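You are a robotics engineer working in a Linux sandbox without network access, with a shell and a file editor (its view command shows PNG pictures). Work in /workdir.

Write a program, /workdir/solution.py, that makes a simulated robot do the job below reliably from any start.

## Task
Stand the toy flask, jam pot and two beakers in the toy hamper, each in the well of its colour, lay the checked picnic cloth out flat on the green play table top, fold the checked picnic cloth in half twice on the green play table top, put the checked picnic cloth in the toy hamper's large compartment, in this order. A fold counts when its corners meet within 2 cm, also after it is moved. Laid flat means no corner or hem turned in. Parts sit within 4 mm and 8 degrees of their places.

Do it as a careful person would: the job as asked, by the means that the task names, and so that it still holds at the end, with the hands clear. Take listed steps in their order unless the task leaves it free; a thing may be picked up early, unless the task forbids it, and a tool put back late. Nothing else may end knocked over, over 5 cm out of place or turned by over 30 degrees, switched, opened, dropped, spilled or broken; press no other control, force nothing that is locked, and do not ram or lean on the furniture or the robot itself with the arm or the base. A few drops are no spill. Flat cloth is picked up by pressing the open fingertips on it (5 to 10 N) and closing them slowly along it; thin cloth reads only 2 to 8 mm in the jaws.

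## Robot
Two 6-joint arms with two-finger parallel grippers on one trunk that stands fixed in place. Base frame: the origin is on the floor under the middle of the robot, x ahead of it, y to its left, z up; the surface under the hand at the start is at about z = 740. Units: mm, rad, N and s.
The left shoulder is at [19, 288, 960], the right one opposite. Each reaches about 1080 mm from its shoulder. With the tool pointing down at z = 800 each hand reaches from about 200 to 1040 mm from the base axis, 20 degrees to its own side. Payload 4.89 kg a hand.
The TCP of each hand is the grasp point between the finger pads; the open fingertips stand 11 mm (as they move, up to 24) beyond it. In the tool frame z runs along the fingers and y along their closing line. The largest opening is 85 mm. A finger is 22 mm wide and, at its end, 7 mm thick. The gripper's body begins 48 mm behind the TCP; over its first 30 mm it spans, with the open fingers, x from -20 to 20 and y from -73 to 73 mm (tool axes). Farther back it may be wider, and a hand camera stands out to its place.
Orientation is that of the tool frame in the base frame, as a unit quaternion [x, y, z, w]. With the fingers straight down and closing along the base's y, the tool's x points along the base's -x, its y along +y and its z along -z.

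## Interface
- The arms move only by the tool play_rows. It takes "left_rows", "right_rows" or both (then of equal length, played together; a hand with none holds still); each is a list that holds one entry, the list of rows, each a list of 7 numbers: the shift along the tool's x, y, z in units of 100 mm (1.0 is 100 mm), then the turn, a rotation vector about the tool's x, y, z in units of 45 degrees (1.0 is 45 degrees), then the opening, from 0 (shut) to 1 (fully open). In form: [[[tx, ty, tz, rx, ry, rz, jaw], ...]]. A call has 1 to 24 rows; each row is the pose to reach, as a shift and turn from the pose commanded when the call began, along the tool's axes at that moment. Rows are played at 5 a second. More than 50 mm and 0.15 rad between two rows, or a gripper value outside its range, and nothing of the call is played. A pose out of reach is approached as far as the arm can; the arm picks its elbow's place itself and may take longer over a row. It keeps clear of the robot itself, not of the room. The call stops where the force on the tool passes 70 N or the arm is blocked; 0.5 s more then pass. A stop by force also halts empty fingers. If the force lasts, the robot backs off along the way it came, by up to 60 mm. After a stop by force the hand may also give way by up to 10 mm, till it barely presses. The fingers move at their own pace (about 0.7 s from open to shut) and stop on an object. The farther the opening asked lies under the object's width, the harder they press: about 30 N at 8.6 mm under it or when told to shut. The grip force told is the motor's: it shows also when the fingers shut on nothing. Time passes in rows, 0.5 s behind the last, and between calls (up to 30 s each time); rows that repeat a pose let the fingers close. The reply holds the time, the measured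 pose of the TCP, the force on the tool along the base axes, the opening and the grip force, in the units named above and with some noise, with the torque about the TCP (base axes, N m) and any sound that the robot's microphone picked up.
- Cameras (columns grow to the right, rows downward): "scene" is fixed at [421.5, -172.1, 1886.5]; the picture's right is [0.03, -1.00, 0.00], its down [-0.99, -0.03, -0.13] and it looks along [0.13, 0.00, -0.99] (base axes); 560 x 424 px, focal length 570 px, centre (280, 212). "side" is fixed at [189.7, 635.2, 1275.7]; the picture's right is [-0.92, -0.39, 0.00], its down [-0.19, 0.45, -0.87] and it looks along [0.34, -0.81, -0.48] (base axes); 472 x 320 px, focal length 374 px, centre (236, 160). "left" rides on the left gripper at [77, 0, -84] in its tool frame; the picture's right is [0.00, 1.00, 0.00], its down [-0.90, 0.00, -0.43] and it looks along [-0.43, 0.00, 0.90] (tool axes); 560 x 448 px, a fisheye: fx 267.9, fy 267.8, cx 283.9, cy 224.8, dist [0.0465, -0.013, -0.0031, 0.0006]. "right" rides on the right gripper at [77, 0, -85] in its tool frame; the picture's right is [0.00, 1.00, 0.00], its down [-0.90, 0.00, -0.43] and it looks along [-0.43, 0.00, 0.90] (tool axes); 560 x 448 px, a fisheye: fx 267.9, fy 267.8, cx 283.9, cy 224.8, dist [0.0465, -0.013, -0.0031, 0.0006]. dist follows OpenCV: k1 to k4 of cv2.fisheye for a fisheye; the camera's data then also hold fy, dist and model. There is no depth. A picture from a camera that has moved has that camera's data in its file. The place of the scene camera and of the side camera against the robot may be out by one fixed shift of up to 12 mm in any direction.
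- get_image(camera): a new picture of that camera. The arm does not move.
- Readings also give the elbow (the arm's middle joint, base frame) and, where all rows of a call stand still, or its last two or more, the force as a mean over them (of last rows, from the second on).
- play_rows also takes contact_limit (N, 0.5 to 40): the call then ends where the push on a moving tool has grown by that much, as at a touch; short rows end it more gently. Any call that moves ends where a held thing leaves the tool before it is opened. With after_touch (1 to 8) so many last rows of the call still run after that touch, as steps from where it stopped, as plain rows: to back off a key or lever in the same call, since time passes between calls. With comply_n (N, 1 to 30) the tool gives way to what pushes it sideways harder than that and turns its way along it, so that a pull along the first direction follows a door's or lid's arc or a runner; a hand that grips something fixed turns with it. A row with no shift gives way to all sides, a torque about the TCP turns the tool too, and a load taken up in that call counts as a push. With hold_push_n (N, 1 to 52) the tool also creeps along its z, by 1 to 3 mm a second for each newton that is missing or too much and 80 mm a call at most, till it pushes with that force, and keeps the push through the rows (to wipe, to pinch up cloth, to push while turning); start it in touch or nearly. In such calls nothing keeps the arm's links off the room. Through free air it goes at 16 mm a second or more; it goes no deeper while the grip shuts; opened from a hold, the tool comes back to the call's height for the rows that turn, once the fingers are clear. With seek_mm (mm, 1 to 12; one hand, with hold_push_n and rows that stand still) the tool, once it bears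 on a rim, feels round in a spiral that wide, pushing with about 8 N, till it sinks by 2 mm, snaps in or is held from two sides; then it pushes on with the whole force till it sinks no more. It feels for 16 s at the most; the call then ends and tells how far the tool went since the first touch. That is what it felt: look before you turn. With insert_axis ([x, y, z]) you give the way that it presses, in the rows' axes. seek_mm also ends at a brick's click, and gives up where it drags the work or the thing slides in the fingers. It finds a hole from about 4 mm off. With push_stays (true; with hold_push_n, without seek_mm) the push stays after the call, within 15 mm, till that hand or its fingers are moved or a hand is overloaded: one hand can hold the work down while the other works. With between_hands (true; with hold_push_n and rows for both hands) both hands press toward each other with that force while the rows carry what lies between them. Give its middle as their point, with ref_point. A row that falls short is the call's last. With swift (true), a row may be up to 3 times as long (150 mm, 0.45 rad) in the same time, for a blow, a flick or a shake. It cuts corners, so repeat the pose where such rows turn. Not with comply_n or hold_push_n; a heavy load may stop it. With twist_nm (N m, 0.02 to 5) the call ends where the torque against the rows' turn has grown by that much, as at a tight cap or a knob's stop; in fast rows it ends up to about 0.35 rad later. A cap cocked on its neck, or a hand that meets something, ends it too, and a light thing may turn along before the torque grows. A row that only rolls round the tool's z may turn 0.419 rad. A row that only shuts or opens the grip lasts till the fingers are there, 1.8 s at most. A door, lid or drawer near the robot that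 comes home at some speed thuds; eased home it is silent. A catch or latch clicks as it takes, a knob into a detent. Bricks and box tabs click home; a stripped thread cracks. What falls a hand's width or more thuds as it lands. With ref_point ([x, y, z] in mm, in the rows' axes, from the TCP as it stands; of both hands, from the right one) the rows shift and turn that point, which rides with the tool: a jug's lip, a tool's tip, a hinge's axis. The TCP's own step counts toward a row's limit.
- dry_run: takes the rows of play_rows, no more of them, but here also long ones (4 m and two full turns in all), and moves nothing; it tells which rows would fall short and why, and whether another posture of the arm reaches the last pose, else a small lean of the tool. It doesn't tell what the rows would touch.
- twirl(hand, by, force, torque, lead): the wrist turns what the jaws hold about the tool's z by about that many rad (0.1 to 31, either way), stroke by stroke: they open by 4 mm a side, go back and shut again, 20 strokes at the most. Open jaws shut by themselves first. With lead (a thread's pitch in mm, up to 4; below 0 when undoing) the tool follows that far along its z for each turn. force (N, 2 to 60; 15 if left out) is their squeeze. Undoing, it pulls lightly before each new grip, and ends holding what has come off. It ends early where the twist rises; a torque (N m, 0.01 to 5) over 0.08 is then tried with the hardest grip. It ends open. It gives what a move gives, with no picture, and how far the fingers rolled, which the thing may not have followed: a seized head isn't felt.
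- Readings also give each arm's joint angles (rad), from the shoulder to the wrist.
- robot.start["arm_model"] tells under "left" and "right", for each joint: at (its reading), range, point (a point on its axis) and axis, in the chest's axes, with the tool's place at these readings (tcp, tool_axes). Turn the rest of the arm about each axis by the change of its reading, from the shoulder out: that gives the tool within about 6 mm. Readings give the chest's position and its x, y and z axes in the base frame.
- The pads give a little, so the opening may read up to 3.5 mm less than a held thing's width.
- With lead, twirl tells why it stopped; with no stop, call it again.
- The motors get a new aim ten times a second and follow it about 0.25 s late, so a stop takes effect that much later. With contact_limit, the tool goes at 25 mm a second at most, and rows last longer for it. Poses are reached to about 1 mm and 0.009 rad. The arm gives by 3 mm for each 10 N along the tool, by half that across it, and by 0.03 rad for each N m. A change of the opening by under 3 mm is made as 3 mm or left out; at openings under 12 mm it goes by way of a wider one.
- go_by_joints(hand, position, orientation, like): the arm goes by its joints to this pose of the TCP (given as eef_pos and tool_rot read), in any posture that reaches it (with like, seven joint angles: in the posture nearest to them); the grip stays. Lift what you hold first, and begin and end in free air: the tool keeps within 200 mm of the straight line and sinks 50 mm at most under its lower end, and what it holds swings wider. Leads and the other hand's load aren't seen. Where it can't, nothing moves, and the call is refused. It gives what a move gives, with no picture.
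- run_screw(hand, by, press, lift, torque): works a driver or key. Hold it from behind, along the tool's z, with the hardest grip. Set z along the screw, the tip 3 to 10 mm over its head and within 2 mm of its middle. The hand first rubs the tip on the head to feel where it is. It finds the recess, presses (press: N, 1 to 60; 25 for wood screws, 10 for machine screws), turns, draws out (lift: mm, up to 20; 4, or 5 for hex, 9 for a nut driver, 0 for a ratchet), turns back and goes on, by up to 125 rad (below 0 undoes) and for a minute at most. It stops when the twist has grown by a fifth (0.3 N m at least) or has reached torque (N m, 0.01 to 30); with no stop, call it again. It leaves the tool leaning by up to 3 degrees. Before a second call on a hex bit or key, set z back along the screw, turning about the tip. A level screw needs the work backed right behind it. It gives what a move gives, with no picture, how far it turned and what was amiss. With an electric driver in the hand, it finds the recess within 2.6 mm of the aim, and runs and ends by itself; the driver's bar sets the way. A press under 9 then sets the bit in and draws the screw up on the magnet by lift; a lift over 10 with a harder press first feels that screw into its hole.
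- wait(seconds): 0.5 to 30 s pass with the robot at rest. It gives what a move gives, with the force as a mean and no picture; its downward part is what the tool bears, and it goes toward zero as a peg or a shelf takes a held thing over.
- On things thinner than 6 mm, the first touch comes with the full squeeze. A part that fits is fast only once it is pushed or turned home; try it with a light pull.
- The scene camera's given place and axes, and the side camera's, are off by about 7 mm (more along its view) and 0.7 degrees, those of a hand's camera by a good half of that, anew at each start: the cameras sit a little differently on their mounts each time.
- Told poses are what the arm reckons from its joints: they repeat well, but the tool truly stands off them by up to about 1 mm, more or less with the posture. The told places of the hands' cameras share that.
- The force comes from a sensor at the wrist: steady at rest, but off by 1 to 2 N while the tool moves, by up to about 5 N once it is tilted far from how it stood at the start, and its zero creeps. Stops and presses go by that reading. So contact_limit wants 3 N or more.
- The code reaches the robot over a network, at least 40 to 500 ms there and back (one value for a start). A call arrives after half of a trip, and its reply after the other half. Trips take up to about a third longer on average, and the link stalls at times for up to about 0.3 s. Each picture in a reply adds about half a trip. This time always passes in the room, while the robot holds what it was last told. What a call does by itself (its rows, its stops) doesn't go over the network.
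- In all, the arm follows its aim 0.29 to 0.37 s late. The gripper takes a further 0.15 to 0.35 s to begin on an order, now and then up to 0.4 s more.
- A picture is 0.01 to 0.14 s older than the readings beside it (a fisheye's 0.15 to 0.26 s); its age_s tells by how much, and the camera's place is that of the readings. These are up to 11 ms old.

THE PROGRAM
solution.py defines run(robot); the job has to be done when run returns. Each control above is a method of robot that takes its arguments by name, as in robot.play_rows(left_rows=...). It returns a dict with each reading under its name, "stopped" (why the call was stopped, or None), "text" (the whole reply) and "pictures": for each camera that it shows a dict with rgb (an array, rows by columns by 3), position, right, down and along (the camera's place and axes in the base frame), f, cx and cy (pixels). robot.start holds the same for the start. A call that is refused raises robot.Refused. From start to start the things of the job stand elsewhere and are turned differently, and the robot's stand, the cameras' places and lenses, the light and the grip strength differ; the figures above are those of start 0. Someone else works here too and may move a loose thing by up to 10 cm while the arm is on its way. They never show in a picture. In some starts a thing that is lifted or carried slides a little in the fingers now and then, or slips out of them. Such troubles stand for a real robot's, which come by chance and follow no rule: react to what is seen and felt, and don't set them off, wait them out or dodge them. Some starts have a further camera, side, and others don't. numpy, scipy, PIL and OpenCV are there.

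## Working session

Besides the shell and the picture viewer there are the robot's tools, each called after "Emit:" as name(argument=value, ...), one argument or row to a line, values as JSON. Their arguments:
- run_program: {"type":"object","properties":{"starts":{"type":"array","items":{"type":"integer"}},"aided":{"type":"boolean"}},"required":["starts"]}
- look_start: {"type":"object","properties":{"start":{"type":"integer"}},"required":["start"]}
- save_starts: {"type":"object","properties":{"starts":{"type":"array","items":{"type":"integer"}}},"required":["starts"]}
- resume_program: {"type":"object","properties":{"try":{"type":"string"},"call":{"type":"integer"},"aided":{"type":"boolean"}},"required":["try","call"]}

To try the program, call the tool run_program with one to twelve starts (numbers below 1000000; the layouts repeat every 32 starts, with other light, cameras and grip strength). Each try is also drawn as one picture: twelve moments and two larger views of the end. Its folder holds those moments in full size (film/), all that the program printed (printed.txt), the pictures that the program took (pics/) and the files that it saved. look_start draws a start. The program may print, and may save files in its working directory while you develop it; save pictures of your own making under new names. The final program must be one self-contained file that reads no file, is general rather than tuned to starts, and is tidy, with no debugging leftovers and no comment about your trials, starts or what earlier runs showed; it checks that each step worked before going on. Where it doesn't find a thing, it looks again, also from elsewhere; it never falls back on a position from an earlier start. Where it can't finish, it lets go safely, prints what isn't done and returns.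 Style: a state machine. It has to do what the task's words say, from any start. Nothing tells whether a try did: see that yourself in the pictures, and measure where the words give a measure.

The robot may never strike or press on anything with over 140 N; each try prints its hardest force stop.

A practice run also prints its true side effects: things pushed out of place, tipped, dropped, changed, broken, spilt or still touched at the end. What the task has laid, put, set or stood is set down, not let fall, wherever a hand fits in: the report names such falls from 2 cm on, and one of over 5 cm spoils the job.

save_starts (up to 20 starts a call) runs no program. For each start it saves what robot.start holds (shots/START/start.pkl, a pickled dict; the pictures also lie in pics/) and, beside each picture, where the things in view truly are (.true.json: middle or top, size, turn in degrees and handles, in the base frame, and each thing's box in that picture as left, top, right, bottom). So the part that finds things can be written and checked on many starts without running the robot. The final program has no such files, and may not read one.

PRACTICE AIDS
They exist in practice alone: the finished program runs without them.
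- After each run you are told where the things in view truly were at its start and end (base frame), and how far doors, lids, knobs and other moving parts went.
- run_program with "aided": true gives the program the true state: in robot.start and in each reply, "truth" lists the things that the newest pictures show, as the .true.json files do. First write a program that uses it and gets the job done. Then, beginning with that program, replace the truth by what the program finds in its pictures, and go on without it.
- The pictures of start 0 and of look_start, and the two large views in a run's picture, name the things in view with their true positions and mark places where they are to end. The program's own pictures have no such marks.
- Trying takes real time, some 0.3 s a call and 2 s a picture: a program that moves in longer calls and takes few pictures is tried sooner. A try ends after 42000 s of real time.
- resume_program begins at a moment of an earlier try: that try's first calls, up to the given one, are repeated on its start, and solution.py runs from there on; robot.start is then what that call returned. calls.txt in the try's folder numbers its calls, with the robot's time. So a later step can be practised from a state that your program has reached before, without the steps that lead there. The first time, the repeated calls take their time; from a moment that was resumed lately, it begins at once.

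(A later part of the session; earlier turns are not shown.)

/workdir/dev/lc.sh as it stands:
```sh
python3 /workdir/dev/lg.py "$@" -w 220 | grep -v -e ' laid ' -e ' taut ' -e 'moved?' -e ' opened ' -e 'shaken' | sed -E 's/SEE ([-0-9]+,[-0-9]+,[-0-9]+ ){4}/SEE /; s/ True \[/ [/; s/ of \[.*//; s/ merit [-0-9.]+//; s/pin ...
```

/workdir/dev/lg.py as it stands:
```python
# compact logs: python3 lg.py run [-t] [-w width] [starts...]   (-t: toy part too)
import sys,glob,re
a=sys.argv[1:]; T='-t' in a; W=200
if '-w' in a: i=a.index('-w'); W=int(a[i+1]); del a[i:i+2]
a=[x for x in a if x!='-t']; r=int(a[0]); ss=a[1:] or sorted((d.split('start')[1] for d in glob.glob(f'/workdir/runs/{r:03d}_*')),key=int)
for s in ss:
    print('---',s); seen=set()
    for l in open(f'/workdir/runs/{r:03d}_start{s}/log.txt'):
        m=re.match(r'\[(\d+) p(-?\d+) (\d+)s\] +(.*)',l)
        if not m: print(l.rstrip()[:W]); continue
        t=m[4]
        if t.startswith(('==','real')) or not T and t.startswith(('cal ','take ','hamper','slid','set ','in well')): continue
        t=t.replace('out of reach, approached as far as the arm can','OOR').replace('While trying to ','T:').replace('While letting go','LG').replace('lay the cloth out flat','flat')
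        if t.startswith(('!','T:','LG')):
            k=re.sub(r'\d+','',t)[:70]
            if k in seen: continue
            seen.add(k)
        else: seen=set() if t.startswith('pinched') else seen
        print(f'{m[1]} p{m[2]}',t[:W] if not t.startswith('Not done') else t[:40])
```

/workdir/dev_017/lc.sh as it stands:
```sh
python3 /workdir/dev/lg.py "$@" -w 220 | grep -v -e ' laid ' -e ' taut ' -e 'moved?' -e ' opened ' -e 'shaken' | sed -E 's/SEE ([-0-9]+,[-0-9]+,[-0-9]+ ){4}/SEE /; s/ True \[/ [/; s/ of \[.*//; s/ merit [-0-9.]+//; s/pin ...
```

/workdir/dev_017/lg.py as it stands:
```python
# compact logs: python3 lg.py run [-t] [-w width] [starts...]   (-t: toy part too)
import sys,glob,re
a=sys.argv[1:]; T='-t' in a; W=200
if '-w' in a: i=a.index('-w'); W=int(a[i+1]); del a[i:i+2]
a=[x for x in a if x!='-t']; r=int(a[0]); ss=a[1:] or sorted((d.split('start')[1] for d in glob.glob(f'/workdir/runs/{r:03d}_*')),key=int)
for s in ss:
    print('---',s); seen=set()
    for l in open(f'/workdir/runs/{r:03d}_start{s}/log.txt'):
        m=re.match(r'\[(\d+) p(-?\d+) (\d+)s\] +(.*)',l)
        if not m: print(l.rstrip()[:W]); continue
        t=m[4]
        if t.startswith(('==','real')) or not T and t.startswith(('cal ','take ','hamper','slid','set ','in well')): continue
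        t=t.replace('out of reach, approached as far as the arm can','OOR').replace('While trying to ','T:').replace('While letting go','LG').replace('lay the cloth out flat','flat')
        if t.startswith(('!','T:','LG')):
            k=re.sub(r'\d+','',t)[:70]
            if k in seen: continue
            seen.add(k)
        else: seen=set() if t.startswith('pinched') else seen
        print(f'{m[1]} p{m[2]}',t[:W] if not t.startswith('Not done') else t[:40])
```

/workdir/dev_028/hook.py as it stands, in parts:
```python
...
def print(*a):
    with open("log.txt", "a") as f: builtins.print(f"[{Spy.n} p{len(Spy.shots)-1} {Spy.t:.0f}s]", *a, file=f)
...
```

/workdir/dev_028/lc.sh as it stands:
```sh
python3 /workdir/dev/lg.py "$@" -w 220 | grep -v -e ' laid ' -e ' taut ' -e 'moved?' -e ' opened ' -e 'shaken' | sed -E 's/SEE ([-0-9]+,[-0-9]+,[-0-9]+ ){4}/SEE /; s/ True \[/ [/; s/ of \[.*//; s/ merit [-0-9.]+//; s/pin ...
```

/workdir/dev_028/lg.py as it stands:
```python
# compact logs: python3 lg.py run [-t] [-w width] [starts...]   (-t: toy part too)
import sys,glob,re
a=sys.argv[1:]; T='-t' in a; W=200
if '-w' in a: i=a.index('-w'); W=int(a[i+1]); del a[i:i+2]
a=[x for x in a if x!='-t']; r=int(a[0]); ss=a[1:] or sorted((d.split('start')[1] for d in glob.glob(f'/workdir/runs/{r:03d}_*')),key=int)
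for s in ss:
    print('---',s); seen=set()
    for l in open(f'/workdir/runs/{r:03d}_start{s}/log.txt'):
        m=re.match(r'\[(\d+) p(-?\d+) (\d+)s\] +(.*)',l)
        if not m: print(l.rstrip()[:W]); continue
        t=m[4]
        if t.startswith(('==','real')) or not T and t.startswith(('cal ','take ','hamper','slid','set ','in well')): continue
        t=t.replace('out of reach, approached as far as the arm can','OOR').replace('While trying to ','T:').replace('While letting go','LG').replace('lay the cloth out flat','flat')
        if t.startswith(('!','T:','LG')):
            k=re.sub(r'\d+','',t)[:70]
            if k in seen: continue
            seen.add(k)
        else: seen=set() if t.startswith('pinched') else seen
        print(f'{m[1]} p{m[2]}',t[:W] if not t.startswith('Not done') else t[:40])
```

```bash
cd /workdir; sh dev/lc.sh 17 0 5 8 9 15 20 30 | cut -c1-230 | head -120
```

```text
--- 0
0 p-1 SHAKE True
60 p25 SEE open 0.23 top 59 sh 0.24 [157 204 157 204.] unev 91.5 |  CHOSE [(1, 89, 1.0)] d 0 cost 0.5 swing 0.1 lead 119 out [45] |  pin [6.3] 1.9
78 p29 SEE open 0.45 top 31 sh 0.47 [348 181 348 181.] unev 106.9 |  CHOSE [(1, 90, 0.9), ('-', 106, 0.5)] d 298 cost 0.7 swing -0.4 lead -180 out [10, -14] |  pin [1.9, 1.9] 1.9 1.9
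96 p33 SEE open 0.76 top 24 sh 0.80 [291 296 291 296.] unev 112.6 |  CHOSE [(1, 94, 1.0), (2, 90, 1.0)] d 287 cost 0.8 swing 0.3 lead 90 out [0, 12] |  pin [1.9, 8.1] 1.9 2.2
109 p35 SEE open 0.92 top 18 sh 0.96 [297 299 274 269.] unev 16.2 |  pulled ['-', '-'] 247 stroke 34
114 p36 SEE open 0.98 top 8 sh 1.02 [295 292 287 296.] unev 4.9
114 p36 plan cost 0.3 swing 0.1 lead -180 [ 550 -206.] yaws [-1.6, 1.5] end leans [0.0, 0.0]
116 p37 T:fold the cloth in half: the cloth has been moved
119 p38 SEE open 0.98 top 8 sh 1.02 [294 292 287 297.] unev 5.1
119 p38 plan cost 0.3 swing 0.1 lead -180 [ 550 -206.] yaws [-1.6, 1.5] end leans [0.0, 0.0]
124 p40 SEE open 0.98 top 8 sh 1.02 [294 291 287 296.] unev 4.6
124 p40 plan cost 0.3 swing 0.1 lead -180 [ 550 -206.] yaws [-1.6, 1.5] end leans [0.0, 0.0]
128 p41 Not done: fold the cloth in half; fold t
--- 5
0 p-1 SHAKE True
60 p25 SEE open 0.21 top 63 sh 0.22 [167 159 167 159.] unev 52.8 |  CHOSE [(1, 91, 1.0)] d 0 cost 0.7 swing -0.2 lead 119 out [44] |  pin [2.1] 2.1
79 p29 SEE open 0.29 top 42 sh 0.30 [264 141 264 141.] unev 64.2 |  CHOSE [('-', 91, 1.0)] d 0 cost 0.9 swing 2.0 lead 119 out [44] |  pin [2.1] 2.1
97 p33 SEE open 0.51 top 32 sh 0.55 [177 287 151 303.] unev 24.3 |  CHOSE [('-', 72, 0.5), ('-', 102, 0.0)] d 304 cost 1.3 swing 0.0 lead -180 out [3, -7] |  pin [2.1, 3.1] 2.1 3.1 |  str True 281 336 [3.1, 2.1]
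121 p38 SEE open 0.63 top 18 sh 0.66 [156 288 220 310.] unev 9.7 |  CHOSE [(0, 89, 1.0), (1, 89, 1.0)] d 289 cost 2.1 swing 1.5 lead 75 out [5, 0] |  pin [3.6, 6.3] 2.1 2.1
140 p43 SEE open 0.9 top 29 sh 0.95 [295 281 295 257.] unev 17.0 |  pulled [0, 3] 267 stroke 12
145 p44 SEE open 0.9 top 28 sh 0.95 [292 276 292 267.] unev 15.4 |  pulled ['-', '-'] 278 stroke 58
151 p45 SEE open 0.97 top 14 sh 1.01 [291 297 297 277.] unev 8.6 |  CHOSE [(3, 93, 1.0), (0, 83, 1.0)] d 275 cost 1.0 swing 0.1 lead -180 out [-4, 1] |  pin [9.7, 8.0] 9.7 7.1 |  str True 255 336 [7.1, 9.7]
170 p49 SEE open 0.95 top 14 sh 1.00 [275 288 303 295.] unev 10.8 |  pulled [0, 3] 262 stroke 13
176 p51 SEE open 0.96 top 14 sh 1.02 [293 300 292 283.] unev 9.0
176 p51 plan cost 0.5 swing 0.0 lead -180 [ 616 -306.] yaws [-1.6, -1.6] end leans [0.0, 0.0] |  pin [10.7, 10.7] 10.7 10.7
182 p53 hung 830,-177,20 843,-168,35 826,-449,34 818,-445,17 open 0.11 top 165
186 p54 SEE open 0.5 top 16 sh 0.53 [302 148 293 147.] unev 9.0
186 p54 plan cost 1.2 swing -1.5 lead -180 [ 616 -234.] yaws [-0.0, -0.0] end leans [0.1, 0.3] |  pin [2.7, 4.0] 2.7 3.1
193 p56 hung 830,-259,23 831,-276,23 806,-293,32 811,-306,32 open 0.09 top 172
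199 p58 SEE open 0.26 top 31 sh 0.28 [149 156 164 152.] unev 13.4
--- 8
0 p-1 SHAKE True
60 p25 SEE open 0.22 top 83 sh 0.24 [215 73 237 122.] unev 24.3 |  CHOSE [(3, 93, 0.5)] d 0 cost 0.7 swing -2.2 lead 150 out [43] |  pin [2.8] 2.8
79 p29 SEE open 0.4 top 40 sh 0.41 [338 165 338 165.] unev 92.0 |  CHOSE [('-', 127, 0.0), ('-', 113, 0.0)] d 270 cost 1.0 swing 0.2 lead 90 out [-23, 76] |  pin [2.0, 2.4] 2.0 2.4 |  str True 221 275 [2.4, 2.0]
102 p34 SEE open 0.35 top 33 sh 0.39 [329 142 329 142.] unev 78.2 |  CHOSE [('-', 89, 0.9), ('-', 140, 0.0)] d 309 cost 0.5 swing -1.1 lead -180 out [3, -48] |  pin [2.0, 6.0] 2.0 2.4 |  str True 332 336 [2.4, 2.0]
125 p39 SEE open 0.45 top 28 sh 0.47 [282 274 282 274.] unev 191.3 |  CHOSE [('-', 96, 1.0), (0, 92, 1.0)] d 268 cost 1.0 swing 0.7 lead 90 out [-1, 69] |  pin [2.0, 4.1] 2.0 2.8 |  str True 247 275 [3.2, 2.0]
148 p44 SEE open 0.48 top 32 sh 0.50 [287 279 287 279.] unev 159.1 |  CHOSE [(1, 76, 0.9), (0, 87, 0.8)] d 288 cost 1.6 swing 1.8 lead 90 out [-67, 25] |  pin [2.0, 10.8] 2.0 10.8
166 p48 SEE open 0.87 top 23 sh 0.92 [275 298 279 267.] unev 20.6 |  pulled ['-', '-'] 262 stroke 16
171 p49 SEE open 0.92 top 22 sh 0.98 [282 296 296 274.] unev 16.6 |  pulled [0, 3] 269 stroke 12
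176 p50 SEE open 0.96 top 21 sh 1.02 [298 291 292 289.] unev 12.8
178 p51 T:draw the cloth's sides taut: the cloth has been moved
182 p52 SEE open 0.95 top 20 sh 1.02 [296 293 292 287.] unev 6.3
182 p52 plan cost 0.3 swing -0.0 lead -180 [ 550 -206.] yaws [-1.5, 1.6] end leans [0.0, 0.0] |  pin [2.4, 2.0] 2.4 2.0
188 p54 hung 754,-59,17 759,-63,17 770,-354,17 726,-346,29 open 0.11 top 163
192 p55 SEE open 0.49 top 14 sh 0.53 [294 150 303 147.] unev 4.5
192 p55 plan cost 0.8 swing 1.6 lead -180 [ 550 -134.] yaws [-3.1, 0.0] end leans [0.1, 0.2]
195 p56 T:fold the cloth in half again: the cloth has been moved
199 p57 SEE open 0.49 top 13 sh 0.54 [151 305 147 294.] unev 4.7
199 p57 plan cost 0.9 swing -1.6 lead -180 [ 550 -134.] yaws [-0.0, -0.0] end leans [0.1, 0.3] |  pin [3.2, 2.8] 3.2 2.4
205 p59 hung 784,-123,1 766,-176,20 731,-198,32 774,-135,8 open 0.1 top 169
211 p61 SEE open 0.28 top 29 sh 0.30 [153 181 153 147.] unev 28.5
--- 9
0 p-1 SHAKE True
60 p25 SEE open 0.25 top 58 sh 0.27 [188 107 221 145.] unev 26.7 |  CHOSE [('-', 78, 1.0)] d 0 cost 0.7 swing -2.1 lead 119 out [50] |  pin [5.9] 2.1
79 p29 SEE open 0.41 top 32 sh 0.43 [324 191 324 191.] unev 96.9 |  CHOSE [(3, 67, 0.0), ('-', 111, 0.3)] d 276 cost 1.5 swing 0.3 lead 90 out [-19, 85] |  pin [5.9, 5.9] 1.8 2.4 |  str True 244 275 [2.4, 1.8]
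102 p34 SEE open 0.61 top 28 sh 0.64 [224 299 224 299.] unev 83.7 |  CHOSE [(1, 90, 1.0), (2, 86, 1.0)] d 297 cost 0.7 swing -1.8 lead -180 out [3, -2] |  pin [2.1, 6.6] 2.1 2.1
121 p38 SEE open 0.96 top 12 sh 1.01 [300 296 284 285.] unev 6.3
121 p38 plan cost 0.3 swing -0.0 lead -180 [ 566 -206.] yaws [-1.5, 1.6] end leans [0.0, 0.0]
123 p39 T:fold the cloth in half: the cloth has been moved
126 p40 SEE open 0.96 top 12 sh 1.01 [299 295 285 286.] unev 6.3
126 p40 plan cost 0.3 swing -0.0 lead -180 [ 566 -206.] yaws [-1.5, 1.6] end leans [0.0, 0.0]
131 p42 SEE open 0.96 top 12 sh 1.01 [299 295 284 286.] unev 6.2
131 p42 plan cost 0.3 swing -0.0 lead -180 [ 566 -206.] yaws [-1.5, 1.6] end leans [0.0, 0.0]
135 p43 Not done: fold the cloth in half; fold t
--- 15
0 p-1 SHAKE False
60 p25 SEE open 0.3 top 65 sh 0.33 [212 112 202 173.] unev 38.3 |  CHOSE [('-', 84, 0.9)] d 0 cost 1.0 swing -2.1 lead 119 out [-47] |  pin [6.5] 3.1
73 p27 SEE open 0.29 top 43 sh 0.29 [297 138 297 138.] unev 95.2 |  CHOSE [(1, 103, 0.9)] d 0 cost 0.9 swing 1.7 lead 105 out [-38] |  pin [1.9] 1.9
88 p29 SEE open 0.46 top 34 sh 0.50 [362 163 362 163.] unev 72.4 |  CHOSE [(1, 86, 1.0), ('-', 117, 0.0)] d 294 cost 2.8 swing 1.1 lead 90 out [-6, 10] |  pin [1.6, 1.9] 1.6 1.9 |  str True 283 304 [1.9, 1.6]
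106 p32 SEE open 0.74 top 23 sh 0.80 [285 303 285 303.] unev 109.6 |  CHOSE [(0, 90, 1.0), (1, 82, 0.7)] d 285 cost 2.5 swing -0.3 lead -180 out [2, -12] |  pin [2.4, 1.9] 2.4 1.9
119 p34 SEE open 0.92 top 19 sh 0.96 [278 294 275 287.] unev 11.6 |  pulled [2, 1] 264 stroke 15
125 p36 SEE open 0.96 top 12 sh 1.00 [284 292 294 290.] unev 5.9
125 p36 plan cost 1.1 swing -1.6 lead -180 [ 704 -256.] yaws [-0.0, -0.0] end leans [0.1, 0.1] |  pin [2.4, 2.4] 2.4 2.4
132 p38 hung 894,-112,19 918,-118,18 896,-398,16 881,-386,21 open 0.09 top 164
136 p39 SEE open 0.49 top 15 sh 0.52 [148 294 147 298.] unev 11.3
136 p39 plan cost 1.6 swing -1.6 lead -180 [ 716 -184.] yaws [-0.0, -0.0] end leans [0.3, 0.2] |  pin [2.9, 3.6] 2.9 3.6
143 p41 hung 933,-240,17 928,-257,35 908,-261,29 931,-232,21 open 0.08 top 168
149 p43 SEE open 0.27 top 33 sh 0.27 [143 150 158 155.] unev 10.6 |  CHOSE [('-', 84, 0.9)] d 0 cost 0.9 swing -0.1 lead 119 out [-47] |  pin [1.9] 1.9
163 p46 SEE open 0.24 top 34 sh 0.24 [165 148 133 146.] unev 32.0 |  CHOSE [(1, 93, 1.0)] d 0 cost 1.0 swing -3.1 lead 119 out [43] |  pin [3.1] 3.1
177 p48 SEE open 0.31 top 39 sh 0.33 [273 137 273 137.] unev 51.7 |  CHOSE [('-', 84, 0.9)] d 0 cost 1.2 swing 2.5 lead 105 out [-47] |  pin [10.0] 10.0
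191 p50 SEE open 0.34 top 43 sh 0.37 [293 140 293 140.] unev 52.5
--- 20
0 p-1 SHAKE False
62 p25 SEE open 0.19 top 80 sh 0.19 [203 128 203 128.] unev 68.4 |  CHOSE [(1, 87, 0.9)] d 0 cost 0.5 swing 0.0 lead 119 out [46] |  pin [6.1] 2.4
75 p27 SEE open 0.35 top 51 sh 0.37 [244 146 275 107.] unev 26.8 |  CHOSE [('-', 100, 1.0), ('-', 144, 0.0)] d 242 cost 1.1 swing 1.0 lead 90 out [-17, 6] |  pin [6.1, 3.7] 2.4 3.7 |  str False 245 246 [3.7, 2.4]
93 p30 SEE open 0.48 top 37 sh 0.50 [292 181 271 126.] unev 18.8 |  CHOSE [(0, 87, 1.0), (1, 82, 1.0)] d 289 cost 0.7 swing -1.1 lead -180 out [1, -16] |  pin [2.0, 2.7] 2.0 2.4
106 p32 SEE open 0.93 top 14 sh 0.98 [289 289 294 277.] unev 14.7 |  pulled [2, 1] 262 stroke 15
111 p33 SEE open 0.96 top 13 sh 1.02 [294 284 292 297.] unev 9.1 |  CHOSE [(1, 89, 1.0), (2, 88, 1.0)] d 286 cost 1.1 swing -0.3 lead 75 out [1, -11] |  pin [11.2, 4.8] 11.2 2.7
125 p36 SEE open 0.95 top 15 sh 0.99 [290 281 294 287.] unev 6.1
125 p36 plan cost 0.4 swing -1.3 lead -180 [ 616 -206.] yaws [-0.3, -0.3] end leans [0.0, 0.0] |  pin [2.7, 11.6] 2.0 11.6
131 p38 hung 811,-65,16 825,-62,22 818,-353,19 802,-354,36 open 0.1 top 165
135 p39 SEE open 0.5 top 15 sh 0.53 [151 297 145 298.] unev 4.7
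135 p39 plan cost 1.0 swing -1.6 lead -180 [ 616 -134.] yaws [0.0, 0.0] end leans [0.1, 0.3] |  pin [2.7, 4.1] 2.4 3.7
141 p41 hung 824,-192,9 830,-195,18 809,-194,28 820,-168,15 open 0.07 top 167
147 p43 SEE open 0.27 top 22 sh 0.29 [145 155 169 155.] unev 19.6 |  CHOSE [('-', 94, 1.0)] d 0 cost 0.7 swing -1.8 lead 119 out [42] |  pin [4.8] 4.1
160 p45 SEE open 0.4 top 32 sh 0.41 [284 174 284 174.] unev 80.0 |  CHOSE [('-', 92, 1.0), ('-', 108, 0.0)] d 245 cost 0.7 swing -0.2 lead -180 out [-12, -32] |  pin [6.8, 3.1] 6.5 3.1 |  str True 240 336 [2.7, 5.4]
178 p48 SEE open 0.44 top 29 sh 0.45 [280 130 271 158.] unev 22.7
--- 30
0 p-1 SHAKE True
64 p27 SEE open 0.22 top 65 sh 0.23 [220 145 220 145.] unev 83.5 |  CHOSE [('-', 90, 0.6)] d 0 cost 0.8 swing 0.2 lead 29 out [-44] |  pin [6.4] 5.2
82 p31 SEE open 0.37 top 37 sh 0.39 [170 302 170 302.] unev 91.4 |  CHOSE [(1, 97, 1.0)] d 0 cost 0.8 swing -1.3 lead 150 out [-41] |  pin [2.4] 2.4
100 p35 SEE open 0.53 top 39 sh 0.56 [282 109 312 221.] unev 21.5 |  CHOSE [(2, 90, 1.0), (3, 84, 1.0)] d 286 cost 0.7 swing -1.7 lead -180 out [8, 1] |  pin [6.8, 2.0] 2.0 2.0
118 p39 SEE open 0.98 top 8 sh 1.03 [288 293 297 296.] unev 4.0
118 p39 plan cost 0.5 swing 0.0 lead -180 [ 550 -306.] yaws [-1.6, -1.6] end leans [0.0, 0.0] |  pin [3.2, 2.4] 2.8 2.4
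124 p41 hung 746,-460,30 764,-169,17 753,-159,18 717,-448,42 open 0.11 top 164
128 p42 SEE open 0.48 top 28 sh 0.50 [138 294 148 299.] unev 10.7
128 p42 plan cost 1.2 swing -1.5 lead -180 [ 550 -234.] yaws [-0.1, -0.1] end leans [0.0, 0.4] |  pin [2.8, 4.0] 2.8 4.0
134 p44 hung 740,-289,15 759,-281,16 756,-278,8 740,-270,10 open 0.08 top 177
140 p46 SEE open 0.25 top 21 sh 0.27 [153 151 150 150.] unev 9.4
140 p46 plan cost 0.0 swing -0.1 lead 179 [570.2 -16.7] yaws [-1.5, 1.7] end leans [0.0, 0.0] |  pin [4.0, 10.0] 4.0 10.0
147 p48 hung 725,-54,28 740,-64,72 740,-61,66 731,-50,55 open 0.08 top 197
154 p50 END 727,-50,4 715,-66,19 716,-65,19 723,-57,17 open 0.21 top 33 sh 0.22 [144 138 131 126.] unev 12.5
```

```bash
cd /workdir
cat dev/rs.py; cat > solution.py <<'E'
def run(robot):
    print("warm")
E
cat dev/p1_base.py
```

```text
# build solution.py for a resume: python3 rs.py run start STATE [extra.py]   (extra may define exp(job))
import sys,pickle,os,numpy as np
r,s,state=int(sys.argv[1]),sys.argv[2],sys.argv[3]
K=pickle.load(open(f'/workdir/runs/{r:03d}_start{s}/shots.pkl','rb'))['keep']
src=f'''

def _init(self, robot, plain=Job.__init__):
    robot.start = dict(robot.start, pictures={{}}); plain(self, robot)
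    hamper = Frame(np.array({list(map(float,K['hamper'][0]))}), {float(K['hamper'][1])})
    self.room = Room(Frame(hamper.origin + [75, -268], 0.0), hamper); self.arms.mount_error = np.array({list(map(float,K['cal']))})
    KEEP.update(cal=self.arms.mount_error, hamper=tuple(hamper))
    if "{state}" != "STAND_TOYS": self.room.stood = list(TOYS)
Job.__init__ = _init
Job.survey = lambda self: exp(self) or State.{state}
def exp(job): pass
'''
for f in sys.argv[4:]: src+=open('/workdir/dev/'+f).read()
open('/workdir/dev/_rs.py','w').write(src); os.system('sh /workdir/dev/b.sh _rs.py')
"""Packs the toy hamper: four toys into their wells, then the picnic cloth, laid flat and folded twice.

The cloth is always handled in one way: a ridge is pinched up, lifted till the cloth hangs, and drawn down a
slope so that the cloth settles behind it. Held at two neighbouring corners it comes down flat; held on its
middle line it comes down folded in half.

Lengths are in mm and angles in rad. Hands are aimed by their tip, the point between the ends of the shut fingers.
"""
from collections import Counter, namedtuple
from contextlib import suppress
from enum import Enum
from functools import cached_property
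from itertools import combinations, permutations, product

import cv2
import numpy as np
from scipy.ndimage import gaussian_filter1d
from scipy.optimize import least_squares
from scipy.spatial.transform import Rotation

LEFT, RIGHT = HANDS = ("left", "right")
SIDE = {LEFT: 1.0, RIGHT: -1.0}
UP = np.array([0.0, 0.0, 1.0])
LEVEL_AXES = np.eye(3)[:2]

# The robot
TIP = 24.0
FULL_OPENING = 85.0
FINGER_HALF_WIDTH = 11.0
ARM_GIVE = 0.33
ARM_BASE = {LEFT: np.array([60.0, 420.0, 960.0]), RIGHT: np.array([60.0, -420.0, 960.0])}
UPPER_ARM, FOREARM, WRIST_LINK, WRIST_OFFSET, WRIST_TO_TIP = 425.0, 392.0, 100.0, 134.0, 266.0
SHORTEST_STRETCH, LONGEST_STRETCH = 200.0, 810.0
WIDEST_ROLL = 2.9
CHEST_FRONT_X = 160.0
CAMERA_MOUNT = np.array([77.0, 0.0, -84.0 - TIP])

# The table, which stands in a corner of the room
TABLE_Z = 740.0
TABLE_HALF = np.array([245.0, 405.0])
GAP_TO_BACK_WALL, GAP_TO_SIDE_WALL, GAP_TO_SILL, SILL_Z = 10.0, 30.0, -10.0, 855.0
TRAVEL_Z = TABLE_Z + 105

# The hamper, in its own frame
HAMPER_HALF = np.array([130.0, 100.0])
HAMPER_FLOOR_Z, WELL_RIM_Z, HAMPER_RIM_Z = TABLE_Z + 4, TABLE_Z + 18, TABLE_Z + 30
WELL_ROW_X, WELL_RADIUS = -97.0, 18.5
COMPARTMENT, COMPARTMENT_HALF = np.array([31.0, 0.0]), np.array([94.0, 96.0])
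HAMPER_WALLS = [((x, 0), (2, 100)) for x in (-128, -65, 128)] + [((0, y), (130, 2)) for y in (-98, 98)]

# The cloth
CLOTH_SIDE, CHECK_PERIOD = 290.0, 19.7
LOW_PINCH, TALL_PINCH = 34.0, 54.0
PAR = dict(w0=34.0, push=12, inset=36.0, w2=33.0, w3=36.0)  #DBG


class Trouble(Exception):
    """A step did not go as planned; the state machine looks again and goes on from what it sees."""


# ---------------------------------------------------------------------------------------- geometry

def norm(v):
    return np.sqrt(np.sum(np.square(v), axis=-1))


def unit(v):
    v = np.asarray(v, float)
    return v / np.maximum(norm(v), 1e-9)[..., None]


def at(point, z):
    """The point, or the points, put at height z."""
    x, y = np.moveaxis(np.asarray(point, float)[..., :2], -1, 0)
    return np.stack(np.broadcast_arrays(x, y, z), axis=-1)


def heading(angle):
    return np.stack([np.cos(angle), np.sin(angle)], axis=-1)


def bearing(v):
    return np.arctan2(v[..., 1], v[..., 0])


def left_of(v):
    return np.stack([-v[..., 1], v[..., 0]], axis=-1)


def wrap(angle):
    return (angle + np.pi) % (2 * np.pi) - np.pi


def ramp(value, low, high):
    return np.clip((value - low) / (high - low), 0.0, 1.0)


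def turn(vector):
    """The matrix, or the matrices, of the rotation vector."""
    vector = np.array(vector, float)
    return Rotation.from_rotvec(vector.reshape(-1, 3)).as_matrix().reshape(vector.shape + (3,))


def spaced(polygon, spacing, measured=None):
    """Points at even steps round the polygon; the steps may be measured on another picture of it."""
    measured = polygon if measured is None else measured
    lengths = np.concatenate([[0.0], np.cumsum(norm(np.roll(measured, -1, axis=0) - measured))])
    steps = np.arange(0.0, lengths[-1], spacing)
    return np.column_stack([np.interp(steps, lengths, [*column, column[0]]) for column in np.transpose(polygon)])


def side_middles(polygon):
    return (polygon + np.roll(polygon, -1, axis=0)) / 2


class Frame(namedtuple("Frame", "origin yaw")):
    """Level axes with x along the heading yaw and y to the left of it."""

    def world(self, local):
        local, ahead = np.asarray(local, float), heading(self.yaw)
        return self.origin + local[..., :1] * ahead + local[..., 1:2] * left_of(ahead)

    def local(self, world):
        offset, ahead = np.asarray(world, float)[..., :2] - self.origin, heading(self.yaw)
        return np.stack([offset @ ahead, offset @ left_of(ahead)], axis=-1)

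    def beyond(self, half, world):
        """How far the points lie outside the rectangle of that half size; below zero inside it."""
        return np.max(np.abs(self.local(world)) - half, axis=-1)


def rotated(v, angle):
    return Frame(np.zeros(2), angle).world(v)


# ---------------------------------------------------------------------------------------- the arms

class Pose:
    """A hand's pose and opening, or an array of them.

    With no lean the fingers point down and close across the heading yaw. The lean is a level vector: the way
    that the fingers are swung and the angle of that swing.
    """

    def __init__(self, tip, yaw, lean=(0.0, 0.0), opening=FULL_OPENING):
        columns = [*np.moveaxis(np.asarray(tip, float), -1, 0), yaw, *np.moveaxis(np.asarray(lean), -1, 0), opening]
        self.numbers = np.stack(np.broadcast_arrays(*columns), axis=-1)
        self.tip, self.yaw, self.lean, self.opening = self.split(self.numbers)

    @staticmethod
    def split(numbers):
        return numbers[..., :3], numbers[..., 3], numbers[..., 4:6], numbers[..., 6]

    def __getitem__(self, index):
        return Pose(*self.split(self.numbers[index]))

    def but(self, **changes):
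        return Pose(**{"tip": self.tip, "yaw": self.yaw, "lean": self.lean, "opening": self.opening, **changes})

    def shifted(self, shift):
        return self.but(tip=self.tip + shift)

    @cached_property
    def rot(self):
        ahead = heading(self.yaw)
        upright = np.stack([at(-ahead, 0.0), at(left_of(ahead), 0.0), at(0 * ahead, -1.0)], axis=-1)
        return turn(at(-left_of(self.lean), 0.0)) @ upright


PARKED = {LEFT: Pose((500, 440, 980), -0.6), RIGHT: Pose((520, -370, 1000), 0.3)}


def path_through(poses, stations, step):
    """Row by row, the poses by hand that lead straight from each station to the next."""
    rows = {hand: [] for hand in poses}
    for station in stations:
        goals = {hand: station.get(hand, pose) for hand, pose in poses.items()}
        shift, swing, lean, _ = Pose.split(np.array([goals[hand].numbers - poses[hand].numbers for hand in poses]))
        count = int(np.ceil(max(1.0, *(norm(shift) / step), *((np.abs(swing) + norm(lean)) / 0.13))))
        for hand, goal in goals.items():
            rows[hand].append(np.linspace(poses[hand].but(opening=goal.opening).numbers, goal.numbers, count + 1)[1:])
        poses = goals
    return {hand: Pose(*Pose.split(np.vstack(rows[hand]))) for hand in poses}


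class Posture:
    """Where an arm's links are when its hand has a given pose, as a chain of balls."""

    # Finger balls: distance behind the tip, offset when shut, and offset for each mm of opening
    FINGERS = ((14, 3, 0.5), (58, 22, 0.35), (87, 42, 0.12))
    RADII = np.array([13, 13, 18, 18, 23, 23, 24, 25, 40, 42, 46, 52, 50, 52, 50, 56, 48, 46, 50, 66, 90, 80, 80], float)
    FINGERTIPS, HAND_AND_WRIST = 2, 16

    def __init__(self, hand, pose):
        base, tip = ARM_BASE[hand], pose.tip
        across, closing, along = np.moveaxis(pose.rot, -1, 0)
        centre = tip - WRIST_TO_TIP * along
        distance = np.maximum(norm((centre - base)[..., :2]), WRIST_OFFSET + 1)
        angle = bearing(centre - base) + SIDE[hand] * np.arcsin(WRIST_OFFSET / distance)
        out, inward = at(heading(angle), 0.0), at(-SIDE[hand] * left_of(heading(angle)), 0.0)

        def raised(line):
            return unit(UP * np.sum(line * out, axis=-1, keepdims=True) - out * line[..., 2:])

        link = raised(along)
        second = centre - WRIST_LINK * link
        first = second - WRIST_OFFSET * inward
        stretch, line = norm(first - base), unit(first - base)
        reach = np.minimum((UPPER_ARM ** 2 - FOREARM ** 2 + stretch ** 2) / (2 * stretch), UPPER_ARM)[..., None]
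        elbow = base + reach * line + np.sqrt(UPPER_ARM ** 2 - reach ** 2) * raised(line)
        roll = np.arctan2(np.sum(link * closing, axis=-1), -np.sum(link * across, axis=-1))
        roll = angle - pose.yaw + wrap(roll - angle + pose.yaw)
        self.slack = np.min([stretch - SHORTEST_STRETCH, LONGEST_STRETCH - stretch, 100 * (WIDEST_ROLL - np.abs(roll)),
                             300 * (0.92 - np.abs(np.sum(along * inward, axis=-1)))], axis=0)
        self.balls = np.stack([
            *(tip - back * along + way * (shut + gain * pose.opening[..., None]) * closing
              for back, shut, gain in self.FINGERS for way in (1, -1)),
            tip + pose.rot @ CAMERA_MOUNT, tip + 50 * across - 138 * along,
            *(tip - back * along for back in (112, 160, 210)),
            centre, (centre + second) / 2, second, (first + second) / 2, first,
            *(first + (elbow - first) * part for part in (0.25, 0.5, 0.75, 1.0)),
            *(elbow + WRIST_OFFSET * inward + (base - elbow) * part for part in (0.0, 0.25, 0.5)),
        ], axis=-2)


def gap_between(balls, others):
    """The room between two arms."""
    distances = norm(balls[..., :, None, :] - others[..., None, :, :])
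    return np.min(distances - Posture.RADII[:, None] - Posture.RADII, axis=(-2, -1))


class Arms:
    """The robot's controls in terms of poses in the base frame."""

    ROWS_IN_A_CALL = 24

    def __init__(self, robot):
        self.robot = robot
        self.readings = dict(robot.start)
        self.asked = {hand: min(self.width(hand), FULL_OPENING) for hand in HANDS}
        self.mount_error = np.zeros(6)

    def rot(self, hand):
        return Rotation.from_quat(self.readings[hand + "_tool_rot"]).as_matrix()

    def tcp(self, hand):
        return np.array(self.readings[hand + "_eef_pos"], float)

    def width(self, hand):
        return float(self.readings[hand + "_width"])

    def pose(self, hand):
        rot, joints = self.rot(hand), self.readings[hand + "_joint angles"]
        lean = unit(rot[:2, 2]) * np.arccos(np.clip(-rot[2, 2], -1, 1))
        yaw, rough_yaw = bearing(-turn(at(left_of(lean), 0.0)) @ rot[:, 0]), SIDE[hand] * (joints[-1] - joints[0])
        return Pose(self.tcp(hand) + TIP * rot[:, 2], rough_yaw + wrap(yaw - rough_yaw), lean, self.asked[hand])

    def poses(self, hands=HANDS):
        return {hand: self.pose(hand) for hand in hands}

    def look(self, camera=RIGHT):
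        picture = self.robot.get_image(camera=camera)["pictures"][camera]
        return View(picture, self.mount_error if camera == RIGHT else np.zeros(6))

    def move(self, *stations, step=42.0, hold=0, **options):
        """Goes through the stations, each a Pose by hand, and stays for so many rows; tells of a touch."""
        poses = self.poses([hand for hand in HANDS if any(hand in station for station in stations)])
        path = path_through(poses, [*stations, *[{}] * hold], step)
        for first in range(0, len(next(iter(path.values())).tip), self.ROWS_IN_A_CALL):
            if self.play({hand: rows[first:first + self.ROWS_IN_A_CALL] for hand, rows in path.items()}, options):
                return True
        return False

    def play(self, path, options):
        try:
            reply = self.robot.play_rows(**{hand + "_rows": [self.rows(hand, path[hand])] for hand in path}, **options)
        except self.robot.Refused as refusal:
            raise Trouble(f"a move was refused: {refusal}") from refusal
        self.readings.update(reply)
        self.asked.update({hand: float(rows.opening[-1]) for hand, rows in path.items()})
        why = reply["stopped"]
        if why and "contact_limit" in options and "as was asked" in why:
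            return True
        if why:
            raise Trouble(why)
        for hand, rows in path.items():
            off = norm(self.pose(hand).tip - rows.tip[-1]) + 150 * np.linalg.norm(self.rot(hand) - rows.rot[-1])
            if off > 14 and "hold_push_n" not in options:
                raise Trouble(f"the {hand} hand fell short of its pose")
        return False

    def rows(self, hand, poses):
        rot = self.rot(hand)
        shifts = (poses.tip - TIP * poses.rot[..., 2] - self.tcp(hand)) @ rot
        turns = Rotation.from_matrix(rot.T @ poses.rot).as_rotvec()
        return np.column_stack([shifts / 100, turns / (np.pi / 4), poses.opening / FULL_OPENING]).round(5).tolist()
```

Emit:
resume_program(
  try="017_start30",
  call=118,
  aided=true,
)

```text
start 30: the program ran to its end; ended at 236 s after 0 calls; force stops 0; side effects: none; picture: runs/029_start30/film.png
truly, at the start (base frame, mm): toy flask middle [469.0, -226.0, 781.0], turned -65.0 degrees; toy beaker middle [624.0, -231.0, 765.0], turned 148.0 degrees; toy beaker middle [553.0, -190.0, 765.0], turned 81.0 degrees; toy jam pot middle [724.0, -240.0, 764.0], turned -108.0 degrees; checked picnic cloth middle [539.0, -430.0, 761.0], its own corners [[464.0, -455.0, 741.0], [431.0, -377.0, 741.0], [480.0, -404.0, 782.0], [643.0, -490.0, 742.0]], 22% lying open; green play table top top [675.0, -285.0, 740.0], turned 90.0 degrees; toy hamper's large compartment top [632.0, -17.0, 744.0], turned 90.0 degrees; toy hamper middle [600.0, -17.0, 755.0], turned -90.0 degrees
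truly, at the end (base frame, mm): toy flask middle [503.0, 55.0, 785.0], turned -70.0 degrees; toy beaker middle [503.0, 7.0, 769.0], turned 150.0 degrees; toy beaker middle [503.0, -41.0, 769.0], turned 70.0 degrees; toy jam pot middle [502.0, -89.0, 768.0], turned -115.0 degrees; checked picnic cloth middle [613.0, -311.0, 741.0], its own corners [[752.0, -465.0, 741.0], [764.0, -172.0, 741.0], [470.0, -158.0, 741.0], [466.0, -452.0, 741.0]], 98% lying open; green play table top top [675.0, -285.0, 740.0], turned 90.0 degrees; toy hamper's large compartment top [631.0, -17.0, 744.0], turned 90.0 degrees; small yellow t-shirt middle [527.0, 470.0, 762.0], its own corners (two of the hem, then the upper outer ends) [[476.0, 447.0, 743.0], [531.0, 476.0, 742.0], [559.0, 408.0, 741.0], [483.0, 585.0, 741.0]], the middle of its top edge [572.0, 505.0, 742.0], 22% lying open
warm
```

```bash
cd /workdir; cat dev/p4_cloth.py; sed -n 1,75p dev/p2_vision.py
```

```text
# ---------------------------------------------------------------------------------------- the cloth

Corner = namedtuple("Corner", "index point sides angle sureness")


class Cloth:
    """The cloth's outline as one view shows it, counter-clockwise, and what can be told from that outline."""

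    PITCH = 1.25

    def __init__(self, view, table, hamper, z=TABLE_Z + 2):
        self.grid = grid = Map(table, TABLE_HALF + 60, self.PITCH, z)
        red, straw, green, clear, self.shade = view.sample(
            [view.colour("red"), view.colour("straw"), view.green, view.clear, view.red], grid.points)
        checks = cv2.morphologyEx((red * clear > 0.5).astype(np.uint8), cv2.MORPH_OPEN, self.brush(2))
        body = cv2.morphologyEx(checks, cv2.MORPH_CLOSE, self.brush(13))
        body = self.largest(cv2.morphologyEx(body, cv2.MORPH_OPEN, self.brush(4)))
        # The pale checks along the outline can be told only from the table's green and the hamper's straw.
        near = cv2.dilate(body, self.brush(16))
        ground = (green > 0.5) | ((straw > 0.5) & (hamper.beyond(HAMPER_HALF, grid.points) < 20) & (body == 0))
        doubtful = cv2.dilate(cv2.erode((1 - near) & ~ground, self.brush(4)), self.brush(18))
        mask = (body | near & (1 - doubtful)) & ~ground & (clear > 0.5)
        self.mask = self.largest(cv2.morphologyEx(mask, cv2.MORPH_OPEN, self.brush(2)))
        self.share = float(self.mask.sum()) * (self.PITCH / CLOTH_SIDE) ** 2
        self.seen = self.share > 0.04
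        if not self.seen:
            return
        self.whole = clear[cv2.dilate(self.mask, self.brush(5)) > 0].min() > 0.5
        contour = cv2.findContours(self.mask, cv2.RETR_EXTERNAL, cv2.CHAIN_APPROX_NONE)[0][0][:, 0, ::-1]
        self.outline = spaced(grid.world(contour), 1.05)
        self.centre = grid.world(np.argwhere(self.mask).mean(axis=0))
        inner = cv2.erode(self.mask, self.brush(2)) > 0
        self.spots, self.whiteness = grid.points[inner][:, :2], np.exp(-self.shade[inner])

    def brush(self, radius):
        return cv2.getStructuringElement(cv2.MORPH_ELLIPSE, (2 * int(radius / self.PITCH) + 1,) * 2)

    @staticmethod
    def largest(mask):
        contours = cv2.findContours(mask, cv2.RETR_EXTERNAL, cv2.CHAIN_APPROX_SIMPLE)[0]
        return cv2.drawContours(0 * mask, sorted(contours, key=cv2.contourArea)[-1:], -1, 1, -1)

    def depth(self, point):
        """How far inside the outline the point lies."""
        return cv2.pointPolygonTest(self.outline.astype(np.float32), tuple(map(float, point[:2])), True)

    def has_moved(self, view):
        """Whether the view shows checks where the cloth wasn't."""
        red, = view.sample([view.colour("red")], self.grid.points)
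        stray = (red > 0.5) & (cv2.dilate(self.mask, self.brush(12)) == 0) & (norm(self.grid.points - view.position) < 240)
        return stray.sum() * self.PITCH ** 2 > 700

    def hem_likeness(self, points, direction):
        """1 where the checks run along the direction, as they do at a hem; -1 where they cross it diagonally."""
        near = norm(self.spots - points.mean(axis=0)) < 24
        spots, whiteness = self.spots[near], self.whiteness[near]
        if len(spots) < 50:
            return 0.0
        angles = np.linspace(0, np.pi, 36, endpoint=False)
        waves = np.exp(2j * np.pi / CHECK_PERIOD * spots @ heading(bearing(direction) + angles).T)
        power = np.abs((whiteness - whiteness.mean()) @ waves) ** 4
        return float(power @ np.cos(4 * angles) / power.sum())

    def corner_at(self, index):
        """The outline's corner at that point, with how surely it is one of the cloth's own four."""
        runs = [self.outline[(index + way * np.arange(5, 40)) % len(self.outline)] for way in (-1, 1)]
        sides = np.array([unit(np.polyfit(np.arange(len(run)), run, 1)[0]) for run in runs])
        angle = np.arccos(np.clip(sides[0] @ sides[1], -1, 1))
        point = self.outline[index]
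        if 0.6 < angle < 2.2:
            sharp = crossing([run.mean(axis=0) for run in runs], sides)
            point = sharp if norm(sharp - point) < 7 else point
        hems = np.mean([self.hem_likeness(run, side) for run, side in zip(runs, sides)])
        return Corner(index, point, sides, angle, ramp(abs(angle - np.pi / 2), 0.5, 0.2) * ramp(hems, 0.0, 0.65))

    @cached_property
    def corners(self):
        outline = self.outline
        bend = wrap(bearing(np.roll(outline, -22, axis=0) - outline) - bearing(outline - np.roll(outline, 22, axis=0)))
        bend = np.mean([np.roll(bend, shift) for shift in range(-3, 4)], axis=0)
        corners = []
        while bend.max() > 0.5:
            corners.append(self.corner_at(int(bend.argmax())))
            bend[(corners[-1].index + np.arange(-24, 25)) % len(bend)] = 0
        return corners

    def hem_between(self, one, other):
        """How surely the outline from one corner on to the other is a straight hem."""
        run = np.roll(self.outline, -one.index, axis=0)[:(other.index - one.index) % len(self.outline)]
        straight = ramp(np.abs((run - one.point) @ left_of(unit(other.point - one.point))).max(), 50, 22)
        if not straight:
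            return 0.0
        hems = [self.hem_likeness(part, part[-1] - part[0]) for part in np.array_split(run, 7)[1:-1]]
        return straight * ramp(np.mean(hems), -0.1, 0.6)

    def shoulders(self):
        """The outline's length, and its widest point on either side of that line with the farther end and the width."""
        points = self.outline[::4]
        lengths = norm(points[:, None] - points)
        ends = [self.corner_at(4 * index) for index in np.unravel_index(lengths.argmax(), lengths.shape)]
        beside = (self.outline - ends[0].point) @ left_of(unit(ends[1].point - ends[0].point))
        apex = max(ends, key=lambda end: norm(end.point - self.centre))
        away = np.abs(norm(self.outline - apex.point) - 1.07 * CLOTH_SIDE)
        widest = [int(np.argmax(way * beside - 0.5 * away)) for way in (1, -1)]
        return lengths.max(), [(apex, self.corner_at(index), abs(beside[index])) for index in widest]

    @cached_property
    def box(self):
        """The corners of the four-sided figure that fits the outline, in order round it."""
        box = cv2.boxPoints(cv2.minAreaRect(self.outline.astype(np.float32))).astype(float)
        for _ in range(2):
            ends = np.roll(box, -1, axis=0)
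            aims = np.linspace(box, ends, 41, axis=1)[:, 3:-3]
            runs = self.outline[norm(aims[:, :, None] - self.outline).argmin(axis=-1)].astype(np.float32)
            lines = np.array([cv2.fitLine(run, cv2.DIST_HUBER, 0, 0.01, 0.01)[:, 0] for run in runs], float)
            if np.abs(np.sum(lines[:, :2] * unit(ends - box), axis=-1)).min() > 0.95:
                box = np.array([crossing(pair[:, 2:], pair[:, :2]) for pair in (lines[[i - 1, i]] for i in range(4))])
        return box

    @property
    def sides(self):
        """The lengths of the box's sides; each runs from the corner of its number to the next."""
        return norm(np.roll(self.box, -1, axis=0) - self.box)

    def stripes_along(self, side):
        """Points at even steps just inside that side of the box, and how much cloth the stripes count up to each."""
        start, end = self.box[side], self.box[(side + 1) % 4]
        frame = Frame(start, bearing(end - start))
        inward = np.sign(frame.local(self.centre)[1])
        local = np.stack(np.meshgrid(np.arange(-20, norm(end - start) + 20), inward * np.arange(10.0, 31.0)), axis=-1)
        points = frame.world(local)
        points = points[:, pick(self.mask, self.grid.cells(points)[..., ::-1]).mean(axis=0) > 0.5]
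        shade, steps = pick(self.shade, self.grid.cells(points)[..., ::-1]).mean(axis=0), np.arange(points.shape[1])
        waves = (shade - gaussian_filter1d(shade, 12)) * np.exp(-2j * np.pi * steps / CHECK_PERIOD)
        phases = np.angle(gaussian_filter1d(waves, 7, mode="constant"))[np.clip(steps, 12, len(steps) - 13)]
        ahead = np.unwrap(phases) * CHECK_PERIOD / (2 * np.pi)
        return points[0] - 10 * inward * left_of(heading(frame.yaw)), steps + ahead - ahead[0]

    @cached_property
    def middles(self):
        """The point of each side of the box that has as much cloth before it as behind it, wrinkles included."""
        return np.array([points[np.abs(counted - counted[-1] / 2).argmin()]
                         for points, counted in map(self.stripes_along, range(4))])

    @cached_property
    def tips(self):
        """The points of the outline that reach farthest into the box's corners."""
        return self.outline[np.argmax(self.outline @ (self.box - self.box.mean(axis=0)).T, axis=0)]

    @property
    def unevenness(self):
        """How far the outline and the box stray from each other at the most."""
        distances = norm(np.vstack([self.box, spaced(self.box, 2.0)])[:, None] - self.outline)
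        return max(distances.min(axis=0).max(), distances.min(axis=1).max())


def crossing(points, directions):
    """Where two lines meet."""
    normals = left_of(directions)
    return np.linalg.solve(normals, np.sum(normals * points, axis=-1))

# ---------------------------------------------------------------------------------------- pictures

TABLE_CHROMA = np.array([-0.20, -0.14])
OWN_FINGERS = np.array([(0, 448), (70, 328), (125, 322), (165, 266), (206, 266), (206, 335), (188, 355), (215, 392),
                        (353, 392), (380, 355), (362, 335), (362, 266), (403, 266), (443, 322), (498, 328), (560, 440),
                        (560, 448)], np.int32)


def pick(layer, pixels, blend=cv2.INTER_LINEAR):
    """The layer's values at a row or a grid of pixels."""
    if not pixels.size:
        return np.zeros(pixels.shape[:-1] + layer.shape[2:])
    values = cv2.remap(np.asarray(layer, np.float32), pixels.reshape(len(pixels), -1, 2).astype(np.float32), None, blend)
    return values.reshape(pixels.shape[:-1] + layer.shape[2:])


class View:
    """One picture with its camera. Colours are judged against the table's green, which shows the cast."""

    def __init__(self, picture, mount_error):
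        self.picture = picture
        self.fisheye = picture.get("model") == "fisheye"
        self.focal = np.array([picture["f"], picture.get("fy", picture["f"])])
        self.middle = np.array([picture["cx"], picture["cy"]]) - 0.5
        self.remount(mount_error)
        self.rgb = np.asarray(picture["rgb"], np.float32)
        self.log = np.log(cv2.GaussianBlur(self.rgb, (0, 0), 0.7) + 4)
        red, blue = self.log[..., 0] - self.log[..., 1], self.log[..., 2] - self.log[..., 1]
        self.green = (red + blue < -0.17) & (red < -0.02) & (blue < -0.02)
        cast = [np.median(c[self.green]) for c in (red, blue)] - TABLE_CHROMA if self.green.sum() > 2000 else (0, 0)
        self.red, self.blue = red - np.float32(cast[0]), blue - np.float32(cast[1])
        self.white = ramp(self.red + self.blue, -0.22, -0.12) * ramp(-np.hypot(self.red, self.blue), -0.36, -0.24)
        self.clear = np.ones(red.shape, np.float32)
        if self.fisheye:
            self.clear = cv2.circle(0 * self.clear, tuple(int(c) for c in self.middle), 290, 1, -1)
            cv2.fillPoly(self.clear, [OWN_FINGERS], 0)

    def remount(self, error):
        """Corrects the camera's told place by a shift and a turn in its own axes."""
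        axes = np.column_stack([self.picture[name] for name in ("right", "down", "along")])
        self.position = np.asarray(self.picture["position"]) + axes @ error[:3]
        self.axes = axes @ turn(error[3:])

    def bend(self, angle):
        return np.polyval([*self.picture["dist"][::-1], 1.0], angle ** 2)

    def project(self, points):
        seen = (np.asarray(points, float) - self.position) @ self.axes
        if not self.fisheye:
            return self.middle + self.focal * seen[..., :2] / np.maximum(seen[..., 2:], 1.0)
        angle = np.arctan2(norm(seen[..., :2]), seen[..., 2])
        return self.middle + self.focal * unit(seen[..., :2]) * (angle * self.bend(np.minimum(angle, 1.4)))[..., None]

    def on_level(self, pixels, z):
        """The points at height z that the pixels show."""
        flat = (np.asarray(pixels, float) - self.middle) / self.focal
        if self.fisheye:
            angle = norm(flat)
            for _ in range(6):
                angle = norm(flat) / self.bend(angle)
            flat = unit(flat) * np.tan(np.minimum(angle, 1.5))[..., None]
        rays = at(flat, 1.0) @ self.axes.T
        return self.position + rays * ((z - self.position[2]) / np.minimum(rays[..., 2:], -1e-3))

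    def sample(self, layers, points):
        """The values of the picture's layers at a grid of points."""
        pixels = self.project(points)
        return [pick(layer, pixels) for layer in layers]

    def colour(self, name):
        """How surely, from 0 to 1, each pixel has the named colour."""
        red, blue = self.red, self.blue
        if name == "blue":
            return ramp(blue - red, 0.25, 0.55) * ramp(-red, 0.05, 0.15) * ramp(blue, 0.0, 0.15)
```

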